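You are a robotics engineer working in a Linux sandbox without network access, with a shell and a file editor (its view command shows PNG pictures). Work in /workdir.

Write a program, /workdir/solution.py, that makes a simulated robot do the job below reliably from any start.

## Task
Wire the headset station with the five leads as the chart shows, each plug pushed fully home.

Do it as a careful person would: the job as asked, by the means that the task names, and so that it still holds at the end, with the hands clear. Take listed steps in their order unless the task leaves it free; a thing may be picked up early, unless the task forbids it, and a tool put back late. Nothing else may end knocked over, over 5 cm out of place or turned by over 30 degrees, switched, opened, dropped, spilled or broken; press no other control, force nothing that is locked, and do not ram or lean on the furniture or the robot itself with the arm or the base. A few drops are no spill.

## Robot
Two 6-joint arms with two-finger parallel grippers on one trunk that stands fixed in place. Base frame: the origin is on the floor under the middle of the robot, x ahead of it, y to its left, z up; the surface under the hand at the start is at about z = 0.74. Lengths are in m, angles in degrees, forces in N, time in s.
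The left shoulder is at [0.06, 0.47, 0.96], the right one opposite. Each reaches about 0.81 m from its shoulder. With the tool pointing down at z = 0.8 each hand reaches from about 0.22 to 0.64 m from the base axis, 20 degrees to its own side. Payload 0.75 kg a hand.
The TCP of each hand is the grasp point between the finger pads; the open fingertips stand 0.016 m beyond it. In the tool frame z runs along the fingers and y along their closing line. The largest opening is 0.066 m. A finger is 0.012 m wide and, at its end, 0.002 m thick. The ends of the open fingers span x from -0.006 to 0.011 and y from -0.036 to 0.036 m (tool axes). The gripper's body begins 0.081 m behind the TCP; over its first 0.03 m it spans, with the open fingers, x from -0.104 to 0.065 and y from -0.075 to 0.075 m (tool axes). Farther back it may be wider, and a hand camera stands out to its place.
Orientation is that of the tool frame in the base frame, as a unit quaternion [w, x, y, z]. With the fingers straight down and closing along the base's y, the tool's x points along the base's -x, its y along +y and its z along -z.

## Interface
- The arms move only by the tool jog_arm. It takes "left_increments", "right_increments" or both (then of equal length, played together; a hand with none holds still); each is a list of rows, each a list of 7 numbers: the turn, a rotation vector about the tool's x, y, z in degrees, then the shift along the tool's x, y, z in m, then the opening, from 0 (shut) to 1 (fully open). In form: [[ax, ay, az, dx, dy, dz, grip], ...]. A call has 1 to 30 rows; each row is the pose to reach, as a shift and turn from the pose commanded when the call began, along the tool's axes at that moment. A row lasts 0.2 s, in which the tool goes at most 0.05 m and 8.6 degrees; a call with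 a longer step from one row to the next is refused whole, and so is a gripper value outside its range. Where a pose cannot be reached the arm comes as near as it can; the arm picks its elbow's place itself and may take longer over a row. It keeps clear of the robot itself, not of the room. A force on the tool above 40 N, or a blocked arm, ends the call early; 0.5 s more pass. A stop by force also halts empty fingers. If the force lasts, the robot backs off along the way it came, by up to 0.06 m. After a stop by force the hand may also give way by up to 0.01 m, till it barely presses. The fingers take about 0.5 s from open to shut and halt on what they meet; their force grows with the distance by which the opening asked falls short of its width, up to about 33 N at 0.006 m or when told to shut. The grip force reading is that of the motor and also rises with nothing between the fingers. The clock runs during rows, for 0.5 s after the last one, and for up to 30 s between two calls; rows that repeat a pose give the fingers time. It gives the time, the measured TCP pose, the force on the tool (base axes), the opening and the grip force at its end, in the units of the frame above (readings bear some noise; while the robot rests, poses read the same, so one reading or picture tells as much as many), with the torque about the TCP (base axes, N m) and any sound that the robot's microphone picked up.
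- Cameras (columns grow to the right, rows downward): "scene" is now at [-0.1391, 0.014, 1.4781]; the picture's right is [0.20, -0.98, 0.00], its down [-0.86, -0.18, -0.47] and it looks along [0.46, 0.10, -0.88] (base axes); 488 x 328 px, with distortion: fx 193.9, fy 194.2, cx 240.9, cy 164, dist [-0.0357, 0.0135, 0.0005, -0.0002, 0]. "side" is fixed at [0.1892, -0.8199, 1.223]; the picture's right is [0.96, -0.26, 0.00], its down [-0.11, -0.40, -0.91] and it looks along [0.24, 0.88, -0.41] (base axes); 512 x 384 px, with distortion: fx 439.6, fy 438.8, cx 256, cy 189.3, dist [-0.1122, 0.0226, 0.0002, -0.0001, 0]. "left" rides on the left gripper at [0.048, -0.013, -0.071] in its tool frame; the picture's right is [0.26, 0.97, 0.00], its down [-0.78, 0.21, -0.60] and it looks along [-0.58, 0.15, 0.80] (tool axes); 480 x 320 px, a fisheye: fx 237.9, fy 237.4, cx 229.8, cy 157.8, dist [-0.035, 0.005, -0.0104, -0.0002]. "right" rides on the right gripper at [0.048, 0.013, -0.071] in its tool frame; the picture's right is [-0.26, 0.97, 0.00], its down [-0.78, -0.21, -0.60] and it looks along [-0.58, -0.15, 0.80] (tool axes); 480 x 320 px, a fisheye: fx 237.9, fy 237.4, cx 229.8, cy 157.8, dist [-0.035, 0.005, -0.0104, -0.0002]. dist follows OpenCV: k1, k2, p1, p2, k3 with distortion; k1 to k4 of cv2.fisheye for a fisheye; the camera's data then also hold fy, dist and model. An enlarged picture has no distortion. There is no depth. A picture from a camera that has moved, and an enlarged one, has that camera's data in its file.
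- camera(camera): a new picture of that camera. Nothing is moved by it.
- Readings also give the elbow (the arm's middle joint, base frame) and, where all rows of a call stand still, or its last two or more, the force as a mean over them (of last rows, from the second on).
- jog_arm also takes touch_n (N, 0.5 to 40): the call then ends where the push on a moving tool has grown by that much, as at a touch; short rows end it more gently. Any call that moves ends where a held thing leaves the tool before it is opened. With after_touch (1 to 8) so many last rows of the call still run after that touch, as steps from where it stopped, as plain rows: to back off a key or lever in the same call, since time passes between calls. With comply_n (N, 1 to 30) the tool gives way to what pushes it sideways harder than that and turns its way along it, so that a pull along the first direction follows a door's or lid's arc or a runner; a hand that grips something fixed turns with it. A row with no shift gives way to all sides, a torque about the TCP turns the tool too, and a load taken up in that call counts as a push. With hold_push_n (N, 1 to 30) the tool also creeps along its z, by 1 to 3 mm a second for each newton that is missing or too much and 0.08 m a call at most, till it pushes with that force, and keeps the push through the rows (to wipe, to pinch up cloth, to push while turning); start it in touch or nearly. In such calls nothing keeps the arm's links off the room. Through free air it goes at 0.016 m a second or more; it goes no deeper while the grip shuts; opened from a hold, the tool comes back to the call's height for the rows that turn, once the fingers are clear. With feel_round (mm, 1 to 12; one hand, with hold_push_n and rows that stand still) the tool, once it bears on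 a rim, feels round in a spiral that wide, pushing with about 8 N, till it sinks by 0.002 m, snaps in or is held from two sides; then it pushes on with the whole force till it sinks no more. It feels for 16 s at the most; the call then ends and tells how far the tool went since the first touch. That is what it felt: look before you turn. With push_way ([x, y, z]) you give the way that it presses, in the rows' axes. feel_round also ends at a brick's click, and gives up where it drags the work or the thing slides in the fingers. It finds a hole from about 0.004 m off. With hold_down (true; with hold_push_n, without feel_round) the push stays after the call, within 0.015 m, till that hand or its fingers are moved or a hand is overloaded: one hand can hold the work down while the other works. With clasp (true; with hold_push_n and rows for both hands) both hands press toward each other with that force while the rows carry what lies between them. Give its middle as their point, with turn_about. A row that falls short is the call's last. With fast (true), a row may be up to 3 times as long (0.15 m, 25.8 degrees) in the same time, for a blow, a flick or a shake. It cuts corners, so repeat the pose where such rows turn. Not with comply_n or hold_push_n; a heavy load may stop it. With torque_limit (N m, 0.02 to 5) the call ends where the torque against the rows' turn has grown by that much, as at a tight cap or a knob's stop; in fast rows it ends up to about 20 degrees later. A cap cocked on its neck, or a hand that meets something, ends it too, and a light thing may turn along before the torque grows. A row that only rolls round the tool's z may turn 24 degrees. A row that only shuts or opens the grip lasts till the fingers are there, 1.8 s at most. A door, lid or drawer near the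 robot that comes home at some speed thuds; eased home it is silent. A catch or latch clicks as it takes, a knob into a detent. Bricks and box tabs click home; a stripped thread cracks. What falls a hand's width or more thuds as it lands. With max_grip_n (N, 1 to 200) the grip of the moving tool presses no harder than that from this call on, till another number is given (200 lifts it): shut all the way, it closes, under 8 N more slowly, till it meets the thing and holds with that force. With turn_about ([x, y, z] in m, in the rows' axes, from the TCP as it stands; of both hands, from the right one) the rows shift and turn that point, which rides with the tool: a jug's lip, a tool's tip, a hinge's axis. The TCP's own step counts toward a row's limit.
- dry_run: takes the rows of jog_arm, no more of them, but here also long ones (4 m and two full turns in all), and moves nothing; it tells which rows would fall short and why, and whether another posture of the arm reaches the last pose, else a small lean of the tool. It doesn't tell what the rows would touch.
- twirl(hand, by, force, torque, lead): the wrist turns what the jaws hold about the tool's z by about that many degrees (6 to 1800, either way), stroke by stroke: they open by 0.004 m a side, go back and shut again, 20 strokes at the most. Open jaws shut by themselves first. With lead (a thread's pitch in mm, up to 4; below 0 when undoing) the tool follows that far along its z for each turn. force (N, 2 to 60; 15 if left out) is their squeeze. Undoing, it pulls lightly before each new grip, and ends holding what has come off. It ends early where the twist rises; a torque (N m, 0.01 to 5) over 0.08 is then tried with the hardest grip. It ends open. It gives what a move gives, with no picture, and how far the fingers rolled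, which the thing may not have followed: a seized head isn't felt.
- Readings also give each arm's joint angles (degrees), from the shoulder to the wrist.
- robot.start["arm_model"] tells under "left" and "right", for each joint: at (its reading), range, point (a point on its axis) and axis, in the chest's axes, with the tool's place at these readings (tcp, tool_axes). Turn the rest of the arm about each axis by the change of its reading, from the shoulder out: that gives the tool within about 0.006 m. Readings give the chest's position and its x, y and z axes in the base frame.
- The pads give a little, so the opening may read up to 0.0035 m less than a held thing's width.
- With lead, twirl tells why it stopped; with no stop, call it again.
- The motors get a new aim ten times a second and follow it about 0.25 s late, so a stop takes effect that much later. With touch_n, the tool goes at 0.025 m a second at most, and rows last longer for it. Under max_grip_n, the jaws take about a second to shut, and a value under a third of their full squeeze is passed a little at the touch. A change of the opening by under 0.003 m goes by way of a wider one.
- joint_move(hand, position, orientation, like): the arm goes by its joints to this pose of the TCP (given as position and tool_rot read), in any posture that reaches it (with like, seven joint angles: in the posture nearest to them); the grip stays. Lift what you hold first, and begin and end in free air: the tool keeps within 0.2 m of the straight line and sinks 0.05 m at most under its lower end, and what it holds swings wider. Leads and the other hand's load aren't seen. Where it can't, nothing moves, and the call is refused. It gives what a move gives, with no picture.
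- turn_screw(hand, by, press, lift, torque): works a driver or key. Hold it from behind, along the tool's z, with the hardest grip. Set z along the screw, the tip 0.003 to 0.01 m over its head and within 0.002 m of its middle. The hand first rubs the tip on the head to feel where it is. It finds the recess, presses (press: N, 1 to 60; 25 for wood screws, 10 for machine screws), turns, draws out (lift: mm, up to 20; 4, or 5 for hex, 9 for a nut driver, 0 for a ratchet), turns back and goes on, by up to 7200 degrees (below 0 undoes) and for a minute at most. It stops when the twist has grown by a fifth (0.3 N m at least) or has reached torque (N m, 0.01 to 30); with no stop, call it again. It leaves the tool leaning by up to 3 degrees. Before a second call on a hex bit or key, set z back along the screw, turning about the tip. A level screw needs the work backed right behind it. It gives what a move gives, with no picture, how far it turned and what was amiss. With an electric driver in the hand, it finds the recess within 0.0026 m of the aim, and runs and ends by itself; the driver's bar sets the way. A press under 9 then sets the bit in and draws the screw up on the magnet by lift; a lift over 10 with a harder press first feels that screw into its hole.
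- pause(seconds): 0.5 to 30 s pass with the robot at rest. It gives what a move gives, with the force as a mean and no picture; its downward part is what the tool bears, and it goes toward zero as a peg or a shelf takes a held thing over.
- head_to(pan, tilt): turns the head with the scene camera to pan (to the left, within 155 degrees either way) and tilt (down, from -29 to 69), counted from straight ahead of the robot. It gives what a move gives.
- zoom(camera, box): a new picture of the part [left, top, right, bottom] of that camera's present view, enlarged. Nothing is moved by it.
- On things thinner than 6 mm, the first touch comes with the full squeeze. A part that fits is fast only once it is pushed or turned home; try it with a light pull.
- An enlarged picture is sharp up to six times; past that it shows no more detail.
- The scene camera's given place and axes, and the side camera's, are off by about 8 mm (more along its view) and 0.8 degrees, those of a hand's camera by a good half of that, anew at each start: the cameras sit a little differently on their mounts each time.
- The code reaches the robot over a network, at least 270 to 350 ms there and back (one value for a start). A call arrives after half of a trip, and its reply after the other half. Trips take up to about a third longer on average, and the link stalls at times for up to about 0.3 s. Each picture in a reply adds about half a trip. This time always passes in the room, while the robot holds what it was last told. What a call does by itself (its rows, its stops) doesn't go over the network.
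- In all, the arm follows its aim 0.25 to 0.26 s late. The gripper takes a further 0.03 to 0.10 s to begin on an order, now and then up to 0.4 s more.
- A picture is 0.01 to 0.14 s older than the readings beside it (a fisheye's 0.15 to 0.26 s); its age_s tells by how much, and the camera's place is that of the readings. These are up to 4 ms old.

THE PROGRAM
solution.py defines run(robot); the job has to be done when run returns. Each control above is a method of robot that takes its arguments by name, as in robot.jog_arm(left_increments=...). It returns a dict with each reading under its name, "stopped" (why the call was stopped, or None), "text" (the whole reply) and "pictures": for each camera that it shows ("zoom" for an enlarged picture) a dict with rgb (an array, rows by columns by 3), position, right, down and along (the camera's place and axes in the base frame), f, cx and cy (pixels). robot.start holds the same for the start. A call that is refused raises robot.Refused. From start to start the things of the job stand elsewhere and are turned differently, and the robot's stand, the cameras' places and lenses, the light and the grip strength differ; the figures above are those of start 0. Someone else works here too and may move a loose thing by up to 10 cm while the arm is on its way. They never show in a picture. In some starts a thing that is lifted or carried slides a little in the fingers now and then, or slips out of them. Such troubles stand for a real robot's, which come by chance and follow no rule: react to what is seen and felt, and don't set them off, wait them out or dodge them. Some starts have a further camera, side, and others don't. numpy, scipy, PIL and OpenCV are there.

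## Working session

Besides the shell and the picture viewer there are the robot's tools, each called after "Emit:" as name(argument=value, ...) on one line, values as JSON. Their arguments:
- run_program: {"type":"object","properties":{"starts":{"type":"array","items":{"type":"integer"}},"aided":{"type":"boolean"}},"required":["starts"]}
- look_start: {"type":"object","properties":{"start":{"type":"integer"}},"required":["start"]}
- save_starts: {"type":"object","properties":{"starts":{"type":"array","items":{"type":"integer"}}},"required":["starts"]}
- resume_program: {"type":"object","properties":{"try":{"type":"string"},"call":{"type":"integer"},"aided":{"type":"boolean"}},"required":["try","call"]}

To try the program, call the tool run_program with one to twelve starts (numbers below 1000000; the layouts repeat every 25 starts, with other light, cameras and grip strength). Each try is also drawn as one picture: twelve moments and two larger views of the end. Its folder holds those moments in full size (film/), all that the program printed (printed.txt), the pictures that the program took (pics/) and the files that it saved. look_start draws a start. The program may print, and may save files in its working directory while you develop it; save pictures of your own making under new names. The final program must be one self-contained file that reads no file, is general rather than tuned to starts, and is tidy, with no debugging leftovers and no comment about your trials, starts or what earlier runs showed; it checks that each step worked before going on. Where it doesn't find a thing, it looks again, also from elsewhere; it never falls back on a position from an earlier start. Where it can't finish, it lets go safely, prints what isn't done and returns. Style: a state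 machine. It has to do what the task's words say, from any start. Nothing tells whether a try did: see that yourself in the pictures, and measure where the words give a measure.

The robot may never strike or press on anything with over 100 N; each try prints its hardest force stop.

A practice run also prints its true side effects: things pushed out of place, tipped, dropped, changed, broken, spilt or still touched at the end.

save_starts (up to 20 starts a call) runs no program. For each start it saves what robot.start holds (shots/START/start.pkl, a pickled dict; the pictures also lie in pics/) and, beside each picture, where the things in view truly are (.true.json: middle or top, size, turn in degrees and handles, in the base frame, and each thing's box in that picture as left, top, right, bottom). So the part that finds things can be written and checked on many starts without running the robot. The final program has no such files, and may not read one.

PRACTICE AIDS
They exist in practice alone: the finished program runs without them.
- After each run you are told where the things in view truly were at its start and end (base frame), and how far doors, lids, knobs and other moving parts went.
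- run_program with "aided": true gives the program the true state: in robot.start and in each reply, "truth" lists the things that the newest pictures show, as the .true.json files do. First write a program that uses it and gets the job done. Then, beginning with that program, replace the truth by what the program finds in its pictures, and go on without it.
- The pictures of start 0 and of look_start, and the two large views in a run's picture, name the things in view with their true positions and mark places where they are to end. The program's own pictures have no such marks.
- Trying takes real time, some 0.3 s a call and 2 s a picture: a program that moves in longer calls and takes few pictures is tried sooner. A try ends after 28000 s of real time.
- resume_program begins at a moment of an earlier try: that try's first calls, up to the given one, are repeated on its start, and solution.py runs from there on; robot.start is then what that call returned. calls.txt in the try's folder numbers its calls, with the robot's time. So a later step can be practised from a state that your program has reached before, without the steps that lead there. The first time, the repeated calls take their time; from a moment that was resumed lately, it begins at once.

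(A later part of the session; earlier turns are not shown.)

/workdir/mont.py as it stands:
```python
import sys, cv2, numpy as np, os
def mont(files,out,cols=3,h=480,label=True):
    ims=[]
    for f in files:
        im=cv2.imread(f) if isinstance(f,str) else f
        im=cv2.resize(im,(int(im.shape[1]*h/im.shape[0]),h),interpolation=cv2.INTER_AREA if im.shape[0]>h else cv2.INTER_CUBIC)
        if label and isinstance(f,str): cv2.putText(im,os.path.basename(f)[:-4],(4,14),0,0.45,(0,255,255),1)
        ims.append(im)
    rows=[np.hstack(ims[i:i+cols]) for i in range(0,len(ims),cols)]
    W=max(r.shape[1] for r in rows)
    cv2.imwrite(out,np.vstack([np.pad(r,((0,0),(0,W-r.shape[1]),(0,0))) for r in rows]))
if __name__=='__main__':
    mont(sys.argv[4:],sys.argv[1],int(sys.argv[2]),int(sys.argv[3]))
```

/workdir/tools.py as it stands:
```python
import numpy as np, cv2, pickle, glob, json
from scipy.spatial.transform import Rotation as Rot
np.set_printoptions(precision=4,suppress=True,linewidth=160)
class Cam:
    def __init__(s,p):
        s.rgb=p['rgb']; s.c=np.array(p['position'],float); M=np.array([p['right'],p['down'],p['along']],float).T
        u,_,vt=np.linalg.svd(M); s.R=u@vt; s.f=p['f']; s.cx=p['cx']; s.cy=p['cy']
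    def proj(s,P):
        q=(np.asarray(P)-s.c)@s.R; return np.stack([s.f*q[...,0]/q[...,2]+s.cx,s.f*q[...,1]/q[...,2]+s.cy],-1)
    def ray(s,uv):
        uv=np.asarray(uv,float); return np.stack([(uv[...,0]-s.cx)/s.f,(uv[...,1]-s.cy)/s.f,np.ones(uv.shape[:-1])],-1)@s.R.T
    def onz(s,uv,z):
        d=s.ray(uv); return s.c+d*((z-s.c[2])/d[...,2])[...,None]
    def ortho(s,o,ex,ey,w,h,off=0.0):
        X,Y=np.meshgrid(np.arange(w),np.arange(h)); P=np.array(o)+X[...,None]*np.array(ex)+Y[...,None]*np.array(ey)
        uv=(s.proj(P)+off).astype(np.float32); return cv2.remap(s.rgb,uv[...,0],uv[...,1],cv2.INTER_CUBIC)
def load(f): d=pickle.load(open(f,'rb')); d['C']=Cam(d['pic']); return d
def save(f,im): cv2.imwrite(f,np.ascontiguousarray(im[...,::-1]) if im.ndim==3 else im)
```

View /workdir/tmp/a.png

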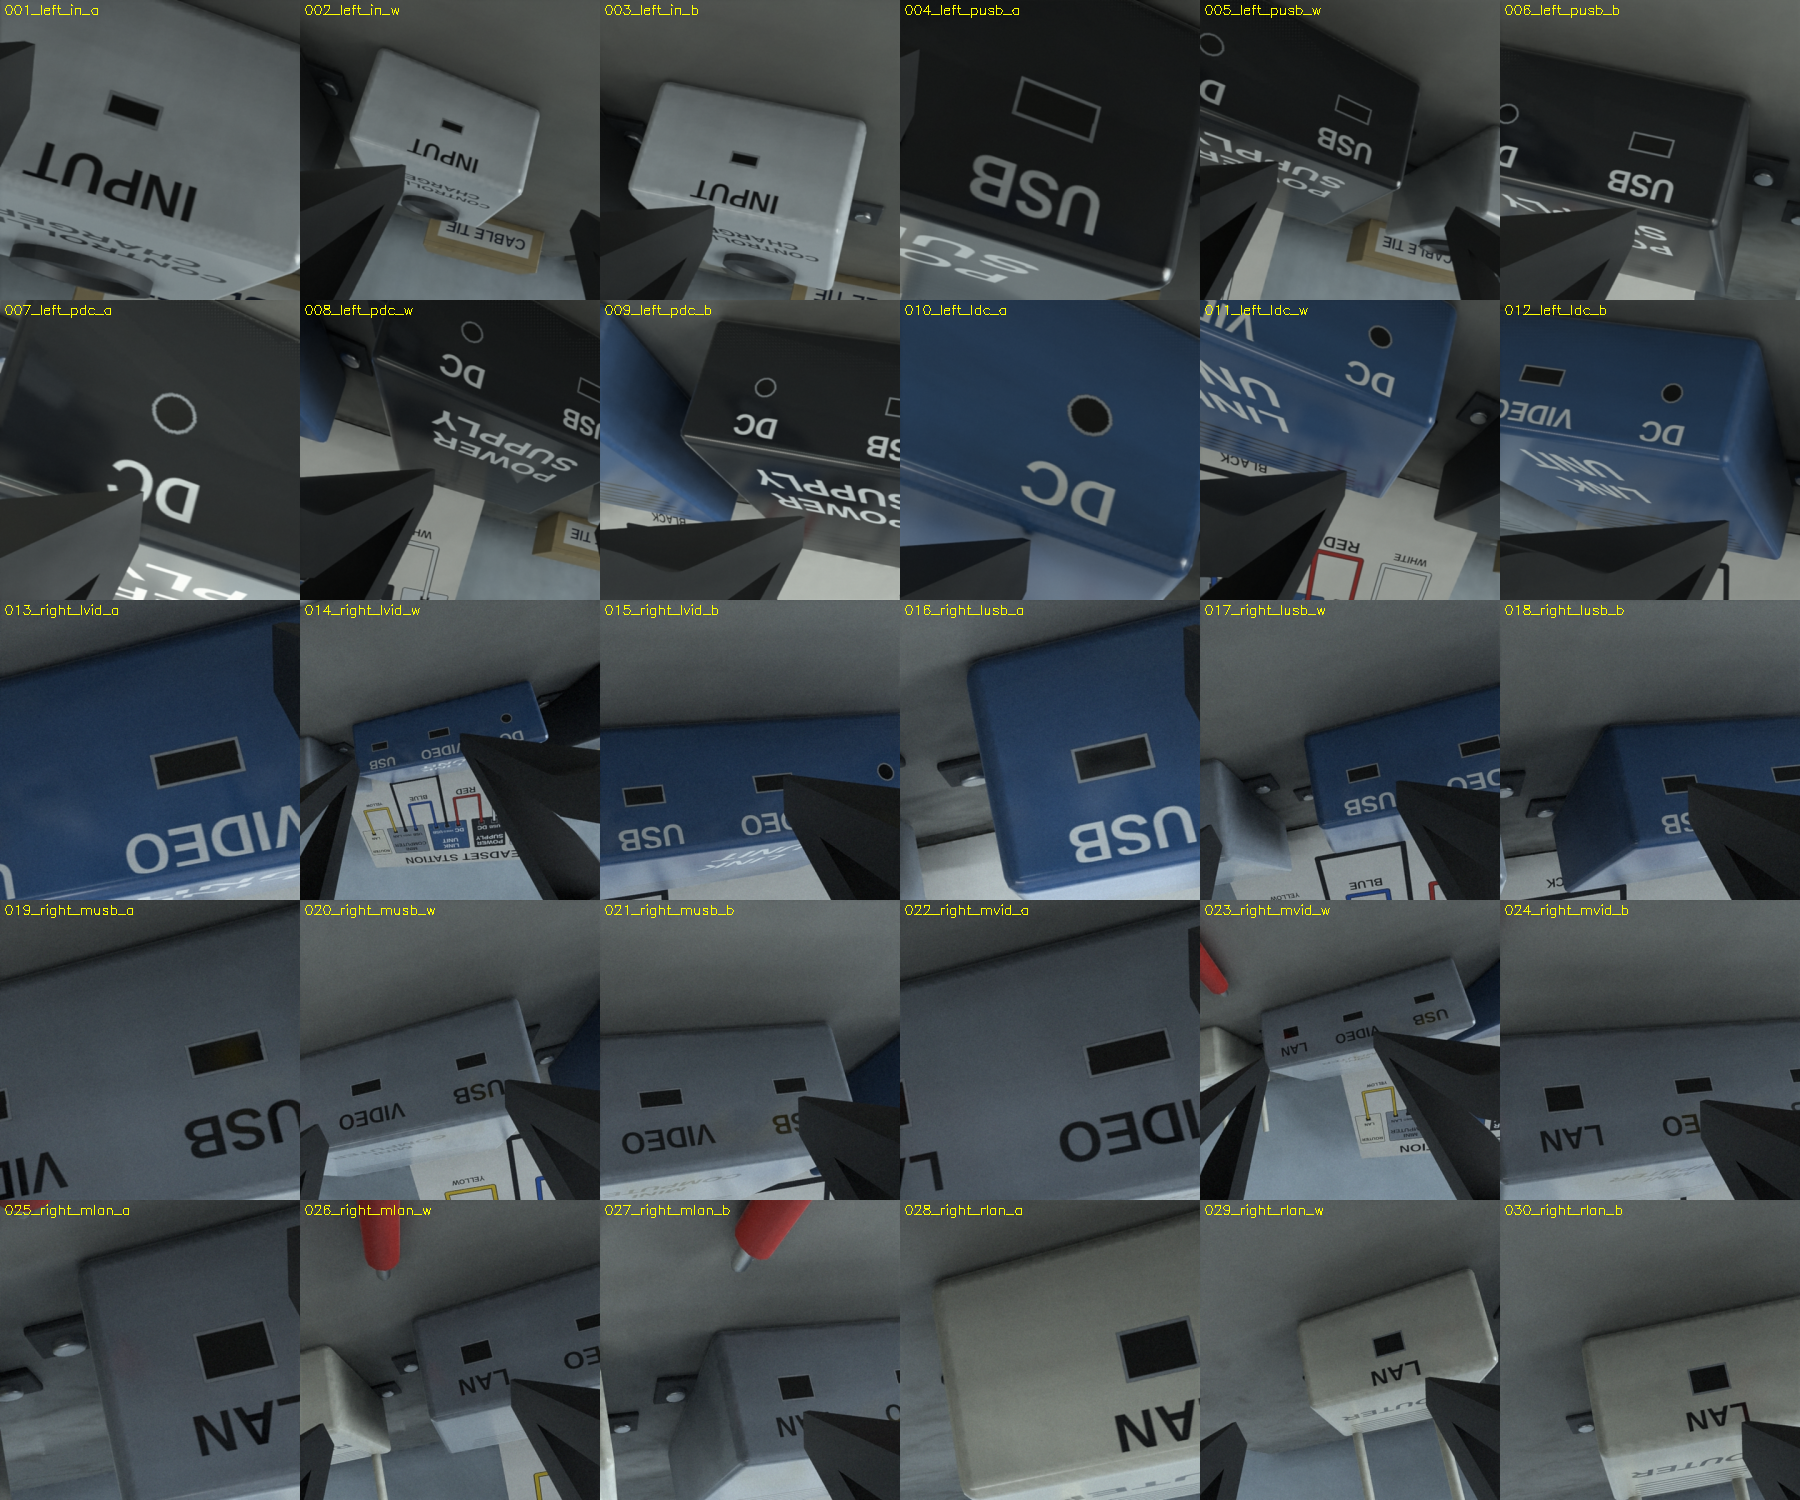

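View /workdir/tmp/b.png

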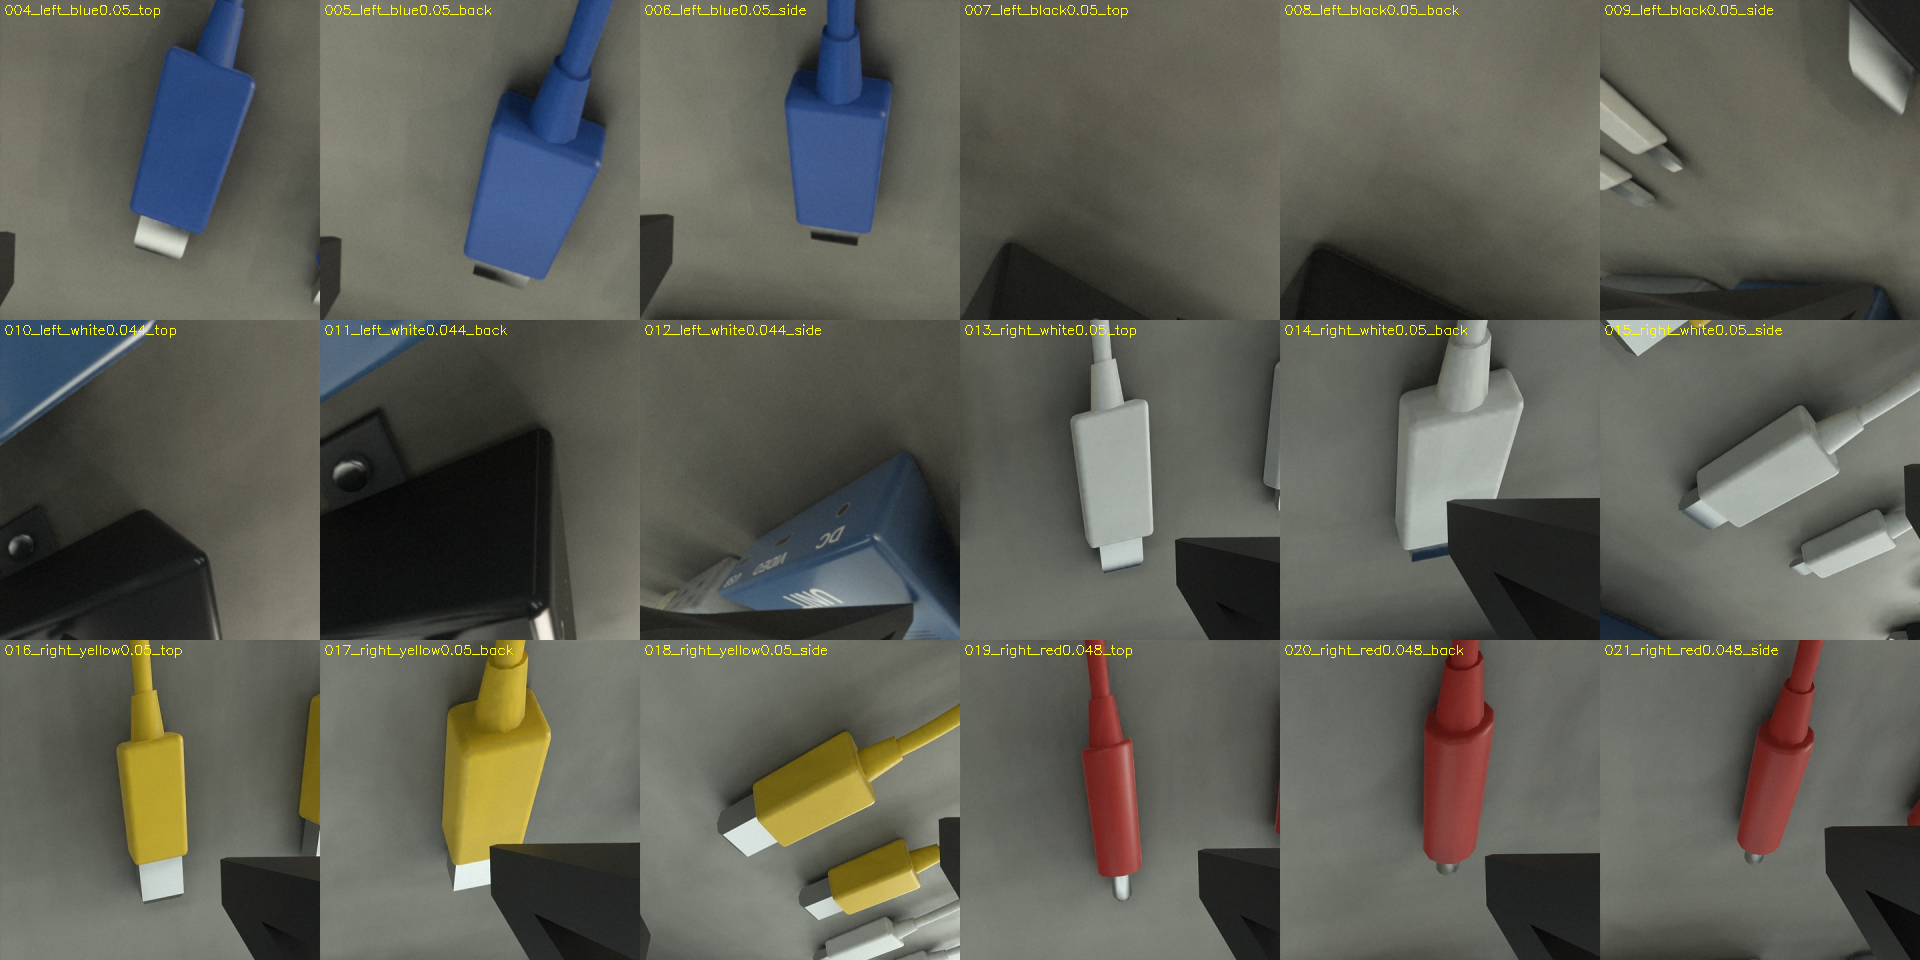

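```bash
cd /workdir; python3 - <<'EOF'
from tools import *
for f in sorted(glob.glob(f'runs/006_start18/v/*.pkl'))[3:]:
    d=load(f); r=d['read']; h=d['cam']
    t=[l for l in r['text'].split('\n') if not l.startswith(('left_','right_','chest','head','clock'))]
    print(f[-28:], r['stopped'], r[h+'_position'], r[h+'_joint angles'], t)
print(r.keys()); print(d['truth'] and d['truth'][:2])
EOF
```

```text
/v/004_left_blue0.05_top.pkl None [0.4695, 0.2753, 0.7876] [25.2, 34.2, 0.0, 94.3, 0.6, 51.2, 15.0] ["left joints allow a turn about the tool's z of: [190.0, -160.0]"]
v/005_left_blue0.05_back.pkl None [0.4546, 0.2797, 0.7778] [30.2, 25.6, 0.0, 121.6, -61.7, 11.0, 79.0] ["left joints allow a turn about the tool's z of: [250.0, -100.0]"]
v/006_left_blue0.05_side.pkl None [0.4526, 0.2763, 0.7773] [26.8, 25.2, 0.0, 122.8, -23.6, 3.0, 25.1] ["left hand out of reach, approached as far as the arm can: row 3 (row 3: the arm can't take that pose from this posture; short by 0.001 m and 5.0 degrees)", "left joints allow a turn about the tool's z of: [200.0, -180.0]"]
v/007_left_black0.05_top.pkl stopped in row 9 (left hand): the force on the tool passed its limit at 45 N (the readings are from after the stop); the commanded pose is now the measured one [0.5396, 0.1721, 0.7936] [32.1, 55.2, 0.0, 52.0, -0.7, 73.4, 45.2] ["left joints allow a turn about the tool's z of: [220.0, -130.0]", 'stops so far: 1, the hardest at 45 N', 'stopped in row 9 (left hand): the force on the tool passed its limit at 45 N (the readings are from after the stop); the commanded pose is now the measured one']
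/008_left_black0.05_back.pkl None [0.5248, 0.1728, 0.7821] [41.2, 43.8, 0.0, 83.1, -38.0, 42.2, 79.1] ["left joints allow a turn about the tool's z of: [250.0, -90.0]", 'stops so far: 1, the hardest at 45 N']
/009_left_black0.05_side.pkl None [0.5174, 0.1693, 0.7815] [36.1, 38.5, 0.0, 93.3, -20.2, 22.5, 31.3] ["left joints allow a turn about the tool's z of: [200.0, -140.0]", 'stops so far: 1, the hardest at 45 N']
/010_left_white0.044_top.pkl None [0.5883, 0.1577, 0.7984] [31.9, 70.4, 0.0, 21.0, -4.1, 85.5, 72.6] ['left hand out of reach, approached as far as the arm can: row 11 (row 11: joint 2 at its end (1 is at the shoulder); short by 0.007 m and 5.0 degrees)', "left joints allow a turn about the tool's z of: [240.0, -100.0]", 'stops so far: 1, the hardest at 45 N']
011_left_white0.044_back.pkl None [0.5825, 0.1508, 0.8151] [42.3, 60.2, 0.0, 45.4, -37.7, 71.0, 94.7] ["left joints allow a turn about the tool's z of: [270.0, -80.0]", 'stops so far: 1, the hardest at 45 N']
012_left_white0.044_side.pkl None [0.5857, 0.136, 0.8048] [33.3, 45.5, 0.0, 76.4, -6.6, 24.1, 3.3] ["left joints allow a turn about the tool's z of: [180.0, -170.0]", 'stops so far: 1, the hardest at 45 N']
/013_right_white0.05_top.pkl None [0.4669, -0.023, 0.7942] [47.8, 69.2, 0.0, 24.0, -0.4, 85.9, 43.4] ['right hand out of reach, approached as far as the arm can: row 18 (row 18: joint 2 at its end (1 is at the shoulder); short by 0.017 m and 1.0 degrees)', "right joints allow a turn about the tool's z of: [130.0, -210.0]", 'stops so far: 1, the hardest at 45 N']
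014_right_white0.05_back.pkl None [0.4485, -0.0288, 0.7721] [56.4, 50.7, 0.0, 71.0, -34.0, 45.4, 72.9] ["right joints allow a turn about the tool's z of: [100.0, -240.0]", 'stops so far: 1, the hardest at 45 N']
015_right_white0.05_side.pkl None [0.4472, -0.0167, 0.7847] [45.6, 45.6, 0.0, 78.8, 24.0, 30.0, -42.9] ["right joints allow a turn about the tool's z of: [220.0, -130.0]", 'stops so far: 1, the hardest at 45 N']
016_right_yellow0.05_top.pkl None [0.4428, -0.1206, 0.7941] [42.4, 43.8, 0.0, 74.4, -0.1, 60.9, 42.2] ["right joints allow a turn about the tool's z of: [130.0, -210.0]", 'stops so far: 1, the hardest at 45 N']
17_right_yellow0.05_back.pkl None [0.4275, -0.1268, 0.7773] [52.3, 36.9, 0.0, 98.5, -45.0, 34.7, 87.7] ["right joints allow a turn about the tool's z of: [80.0, -260.0]", 'stops so far: 1, the hardest at 45 N']
18_right_yellow0.05_side.pkl None [0.429, -0.1125, 0.7918] [38.3, 33.1, 0.0, 102.7, 42.7, 22.6, -68.5] ["right joints allow a turn about the tool's z of: [240.0, -100.0]", 'stops so far: 1, the hardest at 45 N']
v/019_right_red0.048_top.pkl None [0.4522, -0.3342, 0.7918] [18.7, 27.9, 0.0, 105.4, 1.2, 45.6, 12.6] ["right joints allow a turn about the tool's z of: [160.0, -180.0]", 'stops so far: 1, the hardest at 45 N']
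/020_right_red0.048_back.pkl None [0.438, -0.3406, 0.7822] [23.4, 20.7, 0.0, 131.1, -92.2, 9.0, 108.6] ["right joints allow a turn about the tool's z of: [70.0, -290.0]", 'stops so far: 1, the hardest at 45 N']
/021_right_red0.048_side.pkl None [0.4365, -0.3358, 0.7819] [20.5, 20.4, 0.0, 131.4, -119.0, 1.9, 122.3] ["right hand out of reach, approached as far as the arm can: row 3 (row 3: the arm can't take that pose from this posture; short by 0.001 m and 8.0 degrees)", "right joints allow a turn about the tool's z of: [50.0, -350.0]", 'stops so far: 1, the hardest at 45 N']
dict_keys(['stopped', 'text', 'clock', 'left_position', 'left_tool_rot', 'left_wrist_force', 'left_moment', 'left_width', 'left_grasp_force', 'left_joint angles', 'left_elbow', 'right_position', 'right_tool_rot', 'right_wrist_force', 'right_moment', 'right_width', 'right_grasp_force', 'right_joint angles', 'right_elbow', 'right hand out of reach, approached as far as the arm can', "right joints allow a turn about the tool's z of", 'chest position', 'chest axes', 'head pan, tilt', 'stops so far', 'truth'])
[{'name': 'white lead', 'centre': [0.344, 0.017, 0.743], 'corners': [[0.277, 0.03, 0.742], [0.281, -0.002, 0.742], [0.425, 0.0, 0.745], [0.421, 0.048, 0.744]], 'top_z': 0.745}, {'name': 'white plug', 'centre': [0.441, 0.05, 0.744], 'size': [0.014, 0.009, 0.044], 'yaw': -85.0, 'tilt': 90, 'foot_top_z': [0.74, 0.749]}]
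```

```bash
cd /workdir
mkdir -p src; cat > glyphs_dev.py <<'EOF'
import re, numpy as np, cv2
SVG={
'I':(569,"M137 0V1409H432V0Z"),
'N':(1479,"M995 0L381 1085Q399 927 399 831V0H137V1409H474L1097 315Q1079 466 1079 590V1409H1341V0Z"),
'P':(1366,"M1296 963Q1296 827 1234 720Q1172 613 1056.5 554.5Q941 496 782 496H432V0H137V1409H770Q1023 1409 1159.5 1292.5Q1296 1176 1296 963ZM999 958Q999 1180 737 1180H432V723H745Q867 723 933 783.5Q999 844 999 958Z"),
'U':(1479,"M723 -20Q432 -20 277.5 122Q123 264 123 528V1409H418V551Q418 384 497.5 297.5Q577 211 731 211Q889 211 974 301.5Q1059 392 1059 561V1409H1354V543Q1354 275 1188.5 127.5Q1023 -20 723 -20Z"),
'T':(1251,"M773 1181V0H478V1181H23V1409H1229V1181Z"),
'S':(1366,"M1286 406Q1286 199 1132.5 89.5Q979 -20 682 -20Q411 -20 257 76Q103 172 59 367L344 414Q373 302 457 251.5Q541 201 690 201Q999 201 999 389Q999 449 963.5 488Q928 527 863.5 553Q799 579 616 616Q458 653 396 675.5Q334 698 284 728.5Q234 759 199 802Q164 845 144.5 903Q125 961 125 1036Q125 1227 268.5 1328.5Q412 1430 686 1430Q948 1430 1079.5 1348Q1211 1266 1249 1077L963 1038Q941 1129 873.5 1175Q806 1221 680 1221Q412 1221 412 1053Q412 998 440.5 963Q469 928 525 903.5Q581 879 752 842Q955 799 1042.5 762.5Q1130 726 1181 677.5Q1232 629 1259 561.5Q1286 494 1286 406Z"),
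'B':(1479,"M1386 402Q1386 210 1242 105Q1098 0 842 0H137V1409H782Q1040 1409 1172.5 1319.5Q1305 1230 1305 1055Q1305 935 1238.5 852.5Q1172 770 1036 741Q1207 721 1296.5 633.5Q1386 546 1386 402ZM1008 1015Q1008 1110 947.5 1150Q887 1190 768 1190H432V841H770Q895 841 951.5 884.5Q1008 928 1008 1015ZM1090 425Q1090 623 806 623H432V219H817Q959 219 1024.5 270.5Q1090 322 1090 425Z"),
'D':(1479,"M1393 715Q1393 497 1307.5 334.5Q1222 172 1065.5 86Q909 0 707 0H137V1409H647Q1003 1409 1198 1229.5Q1393 1050 1393 715ZM1096 715Q1096 942 978 1061.5Q860 1181 641 1181H432V228H682Q872 228 984 359Q1096 490 1096 715Z"),
'C':(1479,"M795 212Q1062 212 1166 480L1423 383Q1340 179 1179.5 79.5Q1019 -20 795 -20Q455 -20 269.5 172.5Q84 365 84 711Q84 1058 263 1244Q442 1430 782 1430Q1030 1430 1186 1330.5Q1342 1231 1405 1038L1145 967Q1112 1073 1015.5 1135.5Q919 1198 788 1198Q588 1198 484.5 1074Q381 950 381 711Q381 468 487.5 340Q594 212 795 212Z"),
'V':(1366,"M834 0H535L14 1409H322L612 504Q639 416 686 238L707 324L758 504L1047 1409H1352Z"),
'E':(1366,"M137 0V1409H1245V1181H432V827H1184V599H432V228H1286V0Z"),
'O':(1593,"M1507 711Q1507 491 1420 324Q1333 157 1171 68.5Q1009 -20 793 -20Q461 -20 272.5 175.5Q84 371 84 711Q84 1050 272 1240Q460 1430 795 1430Q1130 1430 1318.5 1238Q1507 1046 1507 711ZM1206 711Q1206 939 1098 1068.5Q990 1198 795 1198Q597 1198 489 1069.5Q381 941 381 711Q381 479 491.5 345.5Q602 212 793 212Q991 212 1098.5 342Q1206 472 1206 711Z"),
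'L':(1251,"M137 0V1409H432V228H1188V0Z"),
'A':(1479,"M1133 0L1008 360H471L346 0H51L565 1409H913L1425 0ZM739 1192L733 1170Q723 1134 709 1088Q695 1042 537 582H942L803 987L760 1123Z")}
def polys(d):
    out=[]
    for c,a in re.findall(r'([MLHVQZ])([^MLHVQZ]*)',d):
        a=[float(v) for v in a.split()]
        if c=='M': cur=[a]
        elif c=='L': cur.append(a)
        elif c=='H': cur.append([a[0],cur[-1][1]])
        elif c=='V': cur.append([cur[-1][0],a[0]])
        elif c=='Q':
            p0,p1,p2=np.array(cur[-1]),np.array(a[:2]),np.array(a[2:])
            cur+= [list((1-t)**2*p0+2*t*(1-t)*p1+t*t*p2) for t in np.linspace(0,1,9)[1:]]
        else: out.append(np.array(cur))
    return out
for ch,(adv,d) in sorted(SVG.items()):
    s=[]
    for p in polys(d):
        q=cv2.approxPolyDP((p/14.09).astype(np.float32)[:,None],1.3,True)[:,0]
        s.append(' '.join(f'{x:.0f},{y:.0f}' for x,y in np.round(q)+0.0))
    print(f'    "{ch}": ({adv/14.09:.0f}, "{" | ".join(s)}"),')
EOF
python3 glyphs_dev.py > tmp/glyphs.txt; wc tmp/glyphs.txt; head -3 tmp/glyphs.txt
python3 - <<'EOF'
import sys; sys.path.insert(0,'/workdir')
from tools import *
from mont import mont
ims=[]
for n,y in [('002',0.308),('005',0.166),('014',-0.013),('023',-0.217),('029',-0.392)]:
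    C=load(glob.glob(f'/workdir/runs/005_start0/v/{n}*.pkl')[0])['C']
    im=C.ortho([0.548,y+0.11,0.81],[0,-1/4000,0],[0,0,-1/4000],880,400)
    for k in range(0,880,40): im[:6,k]=255
    for k in range(0,400,40): im[k,:6]=255
    ims.append(im[...,::-1].copy())
mont(ims,'/workdir/tmp/a.png',2,400)
EOF
```

```text
  14  284 1754 tmp/glyphs.txt
    "A": (105, "101,0 80,0 72,26 33,26 25,0 4,0 40,100 65,100 | 52,85 38,41 67,41"),
    "B": (105, "91,9 79,3 68,0 10,0 10,100 64,100 78,96 87,90 92,81 91,67 85,58 74,53 88,48 97,38 98,22 | 71,67 71,77 65,83 31,84 31,60 61,60 66,62 | 76,36 72,41 66,43 31,44 31,16 60,16 70,18 77,25"),
    "C": (105, "68,0 45,-1 31,4 19,12 9,29 6,50 9,72 19,88 34,98 56,101 78,98 92,88 100,74 81,69 78,75 70,82 63,84 52,85 38,80 30,68 27,55 28,39 33,27 41,19 53,15 65,16 76,22 83,34 101,27 89,10 81,4"),
```

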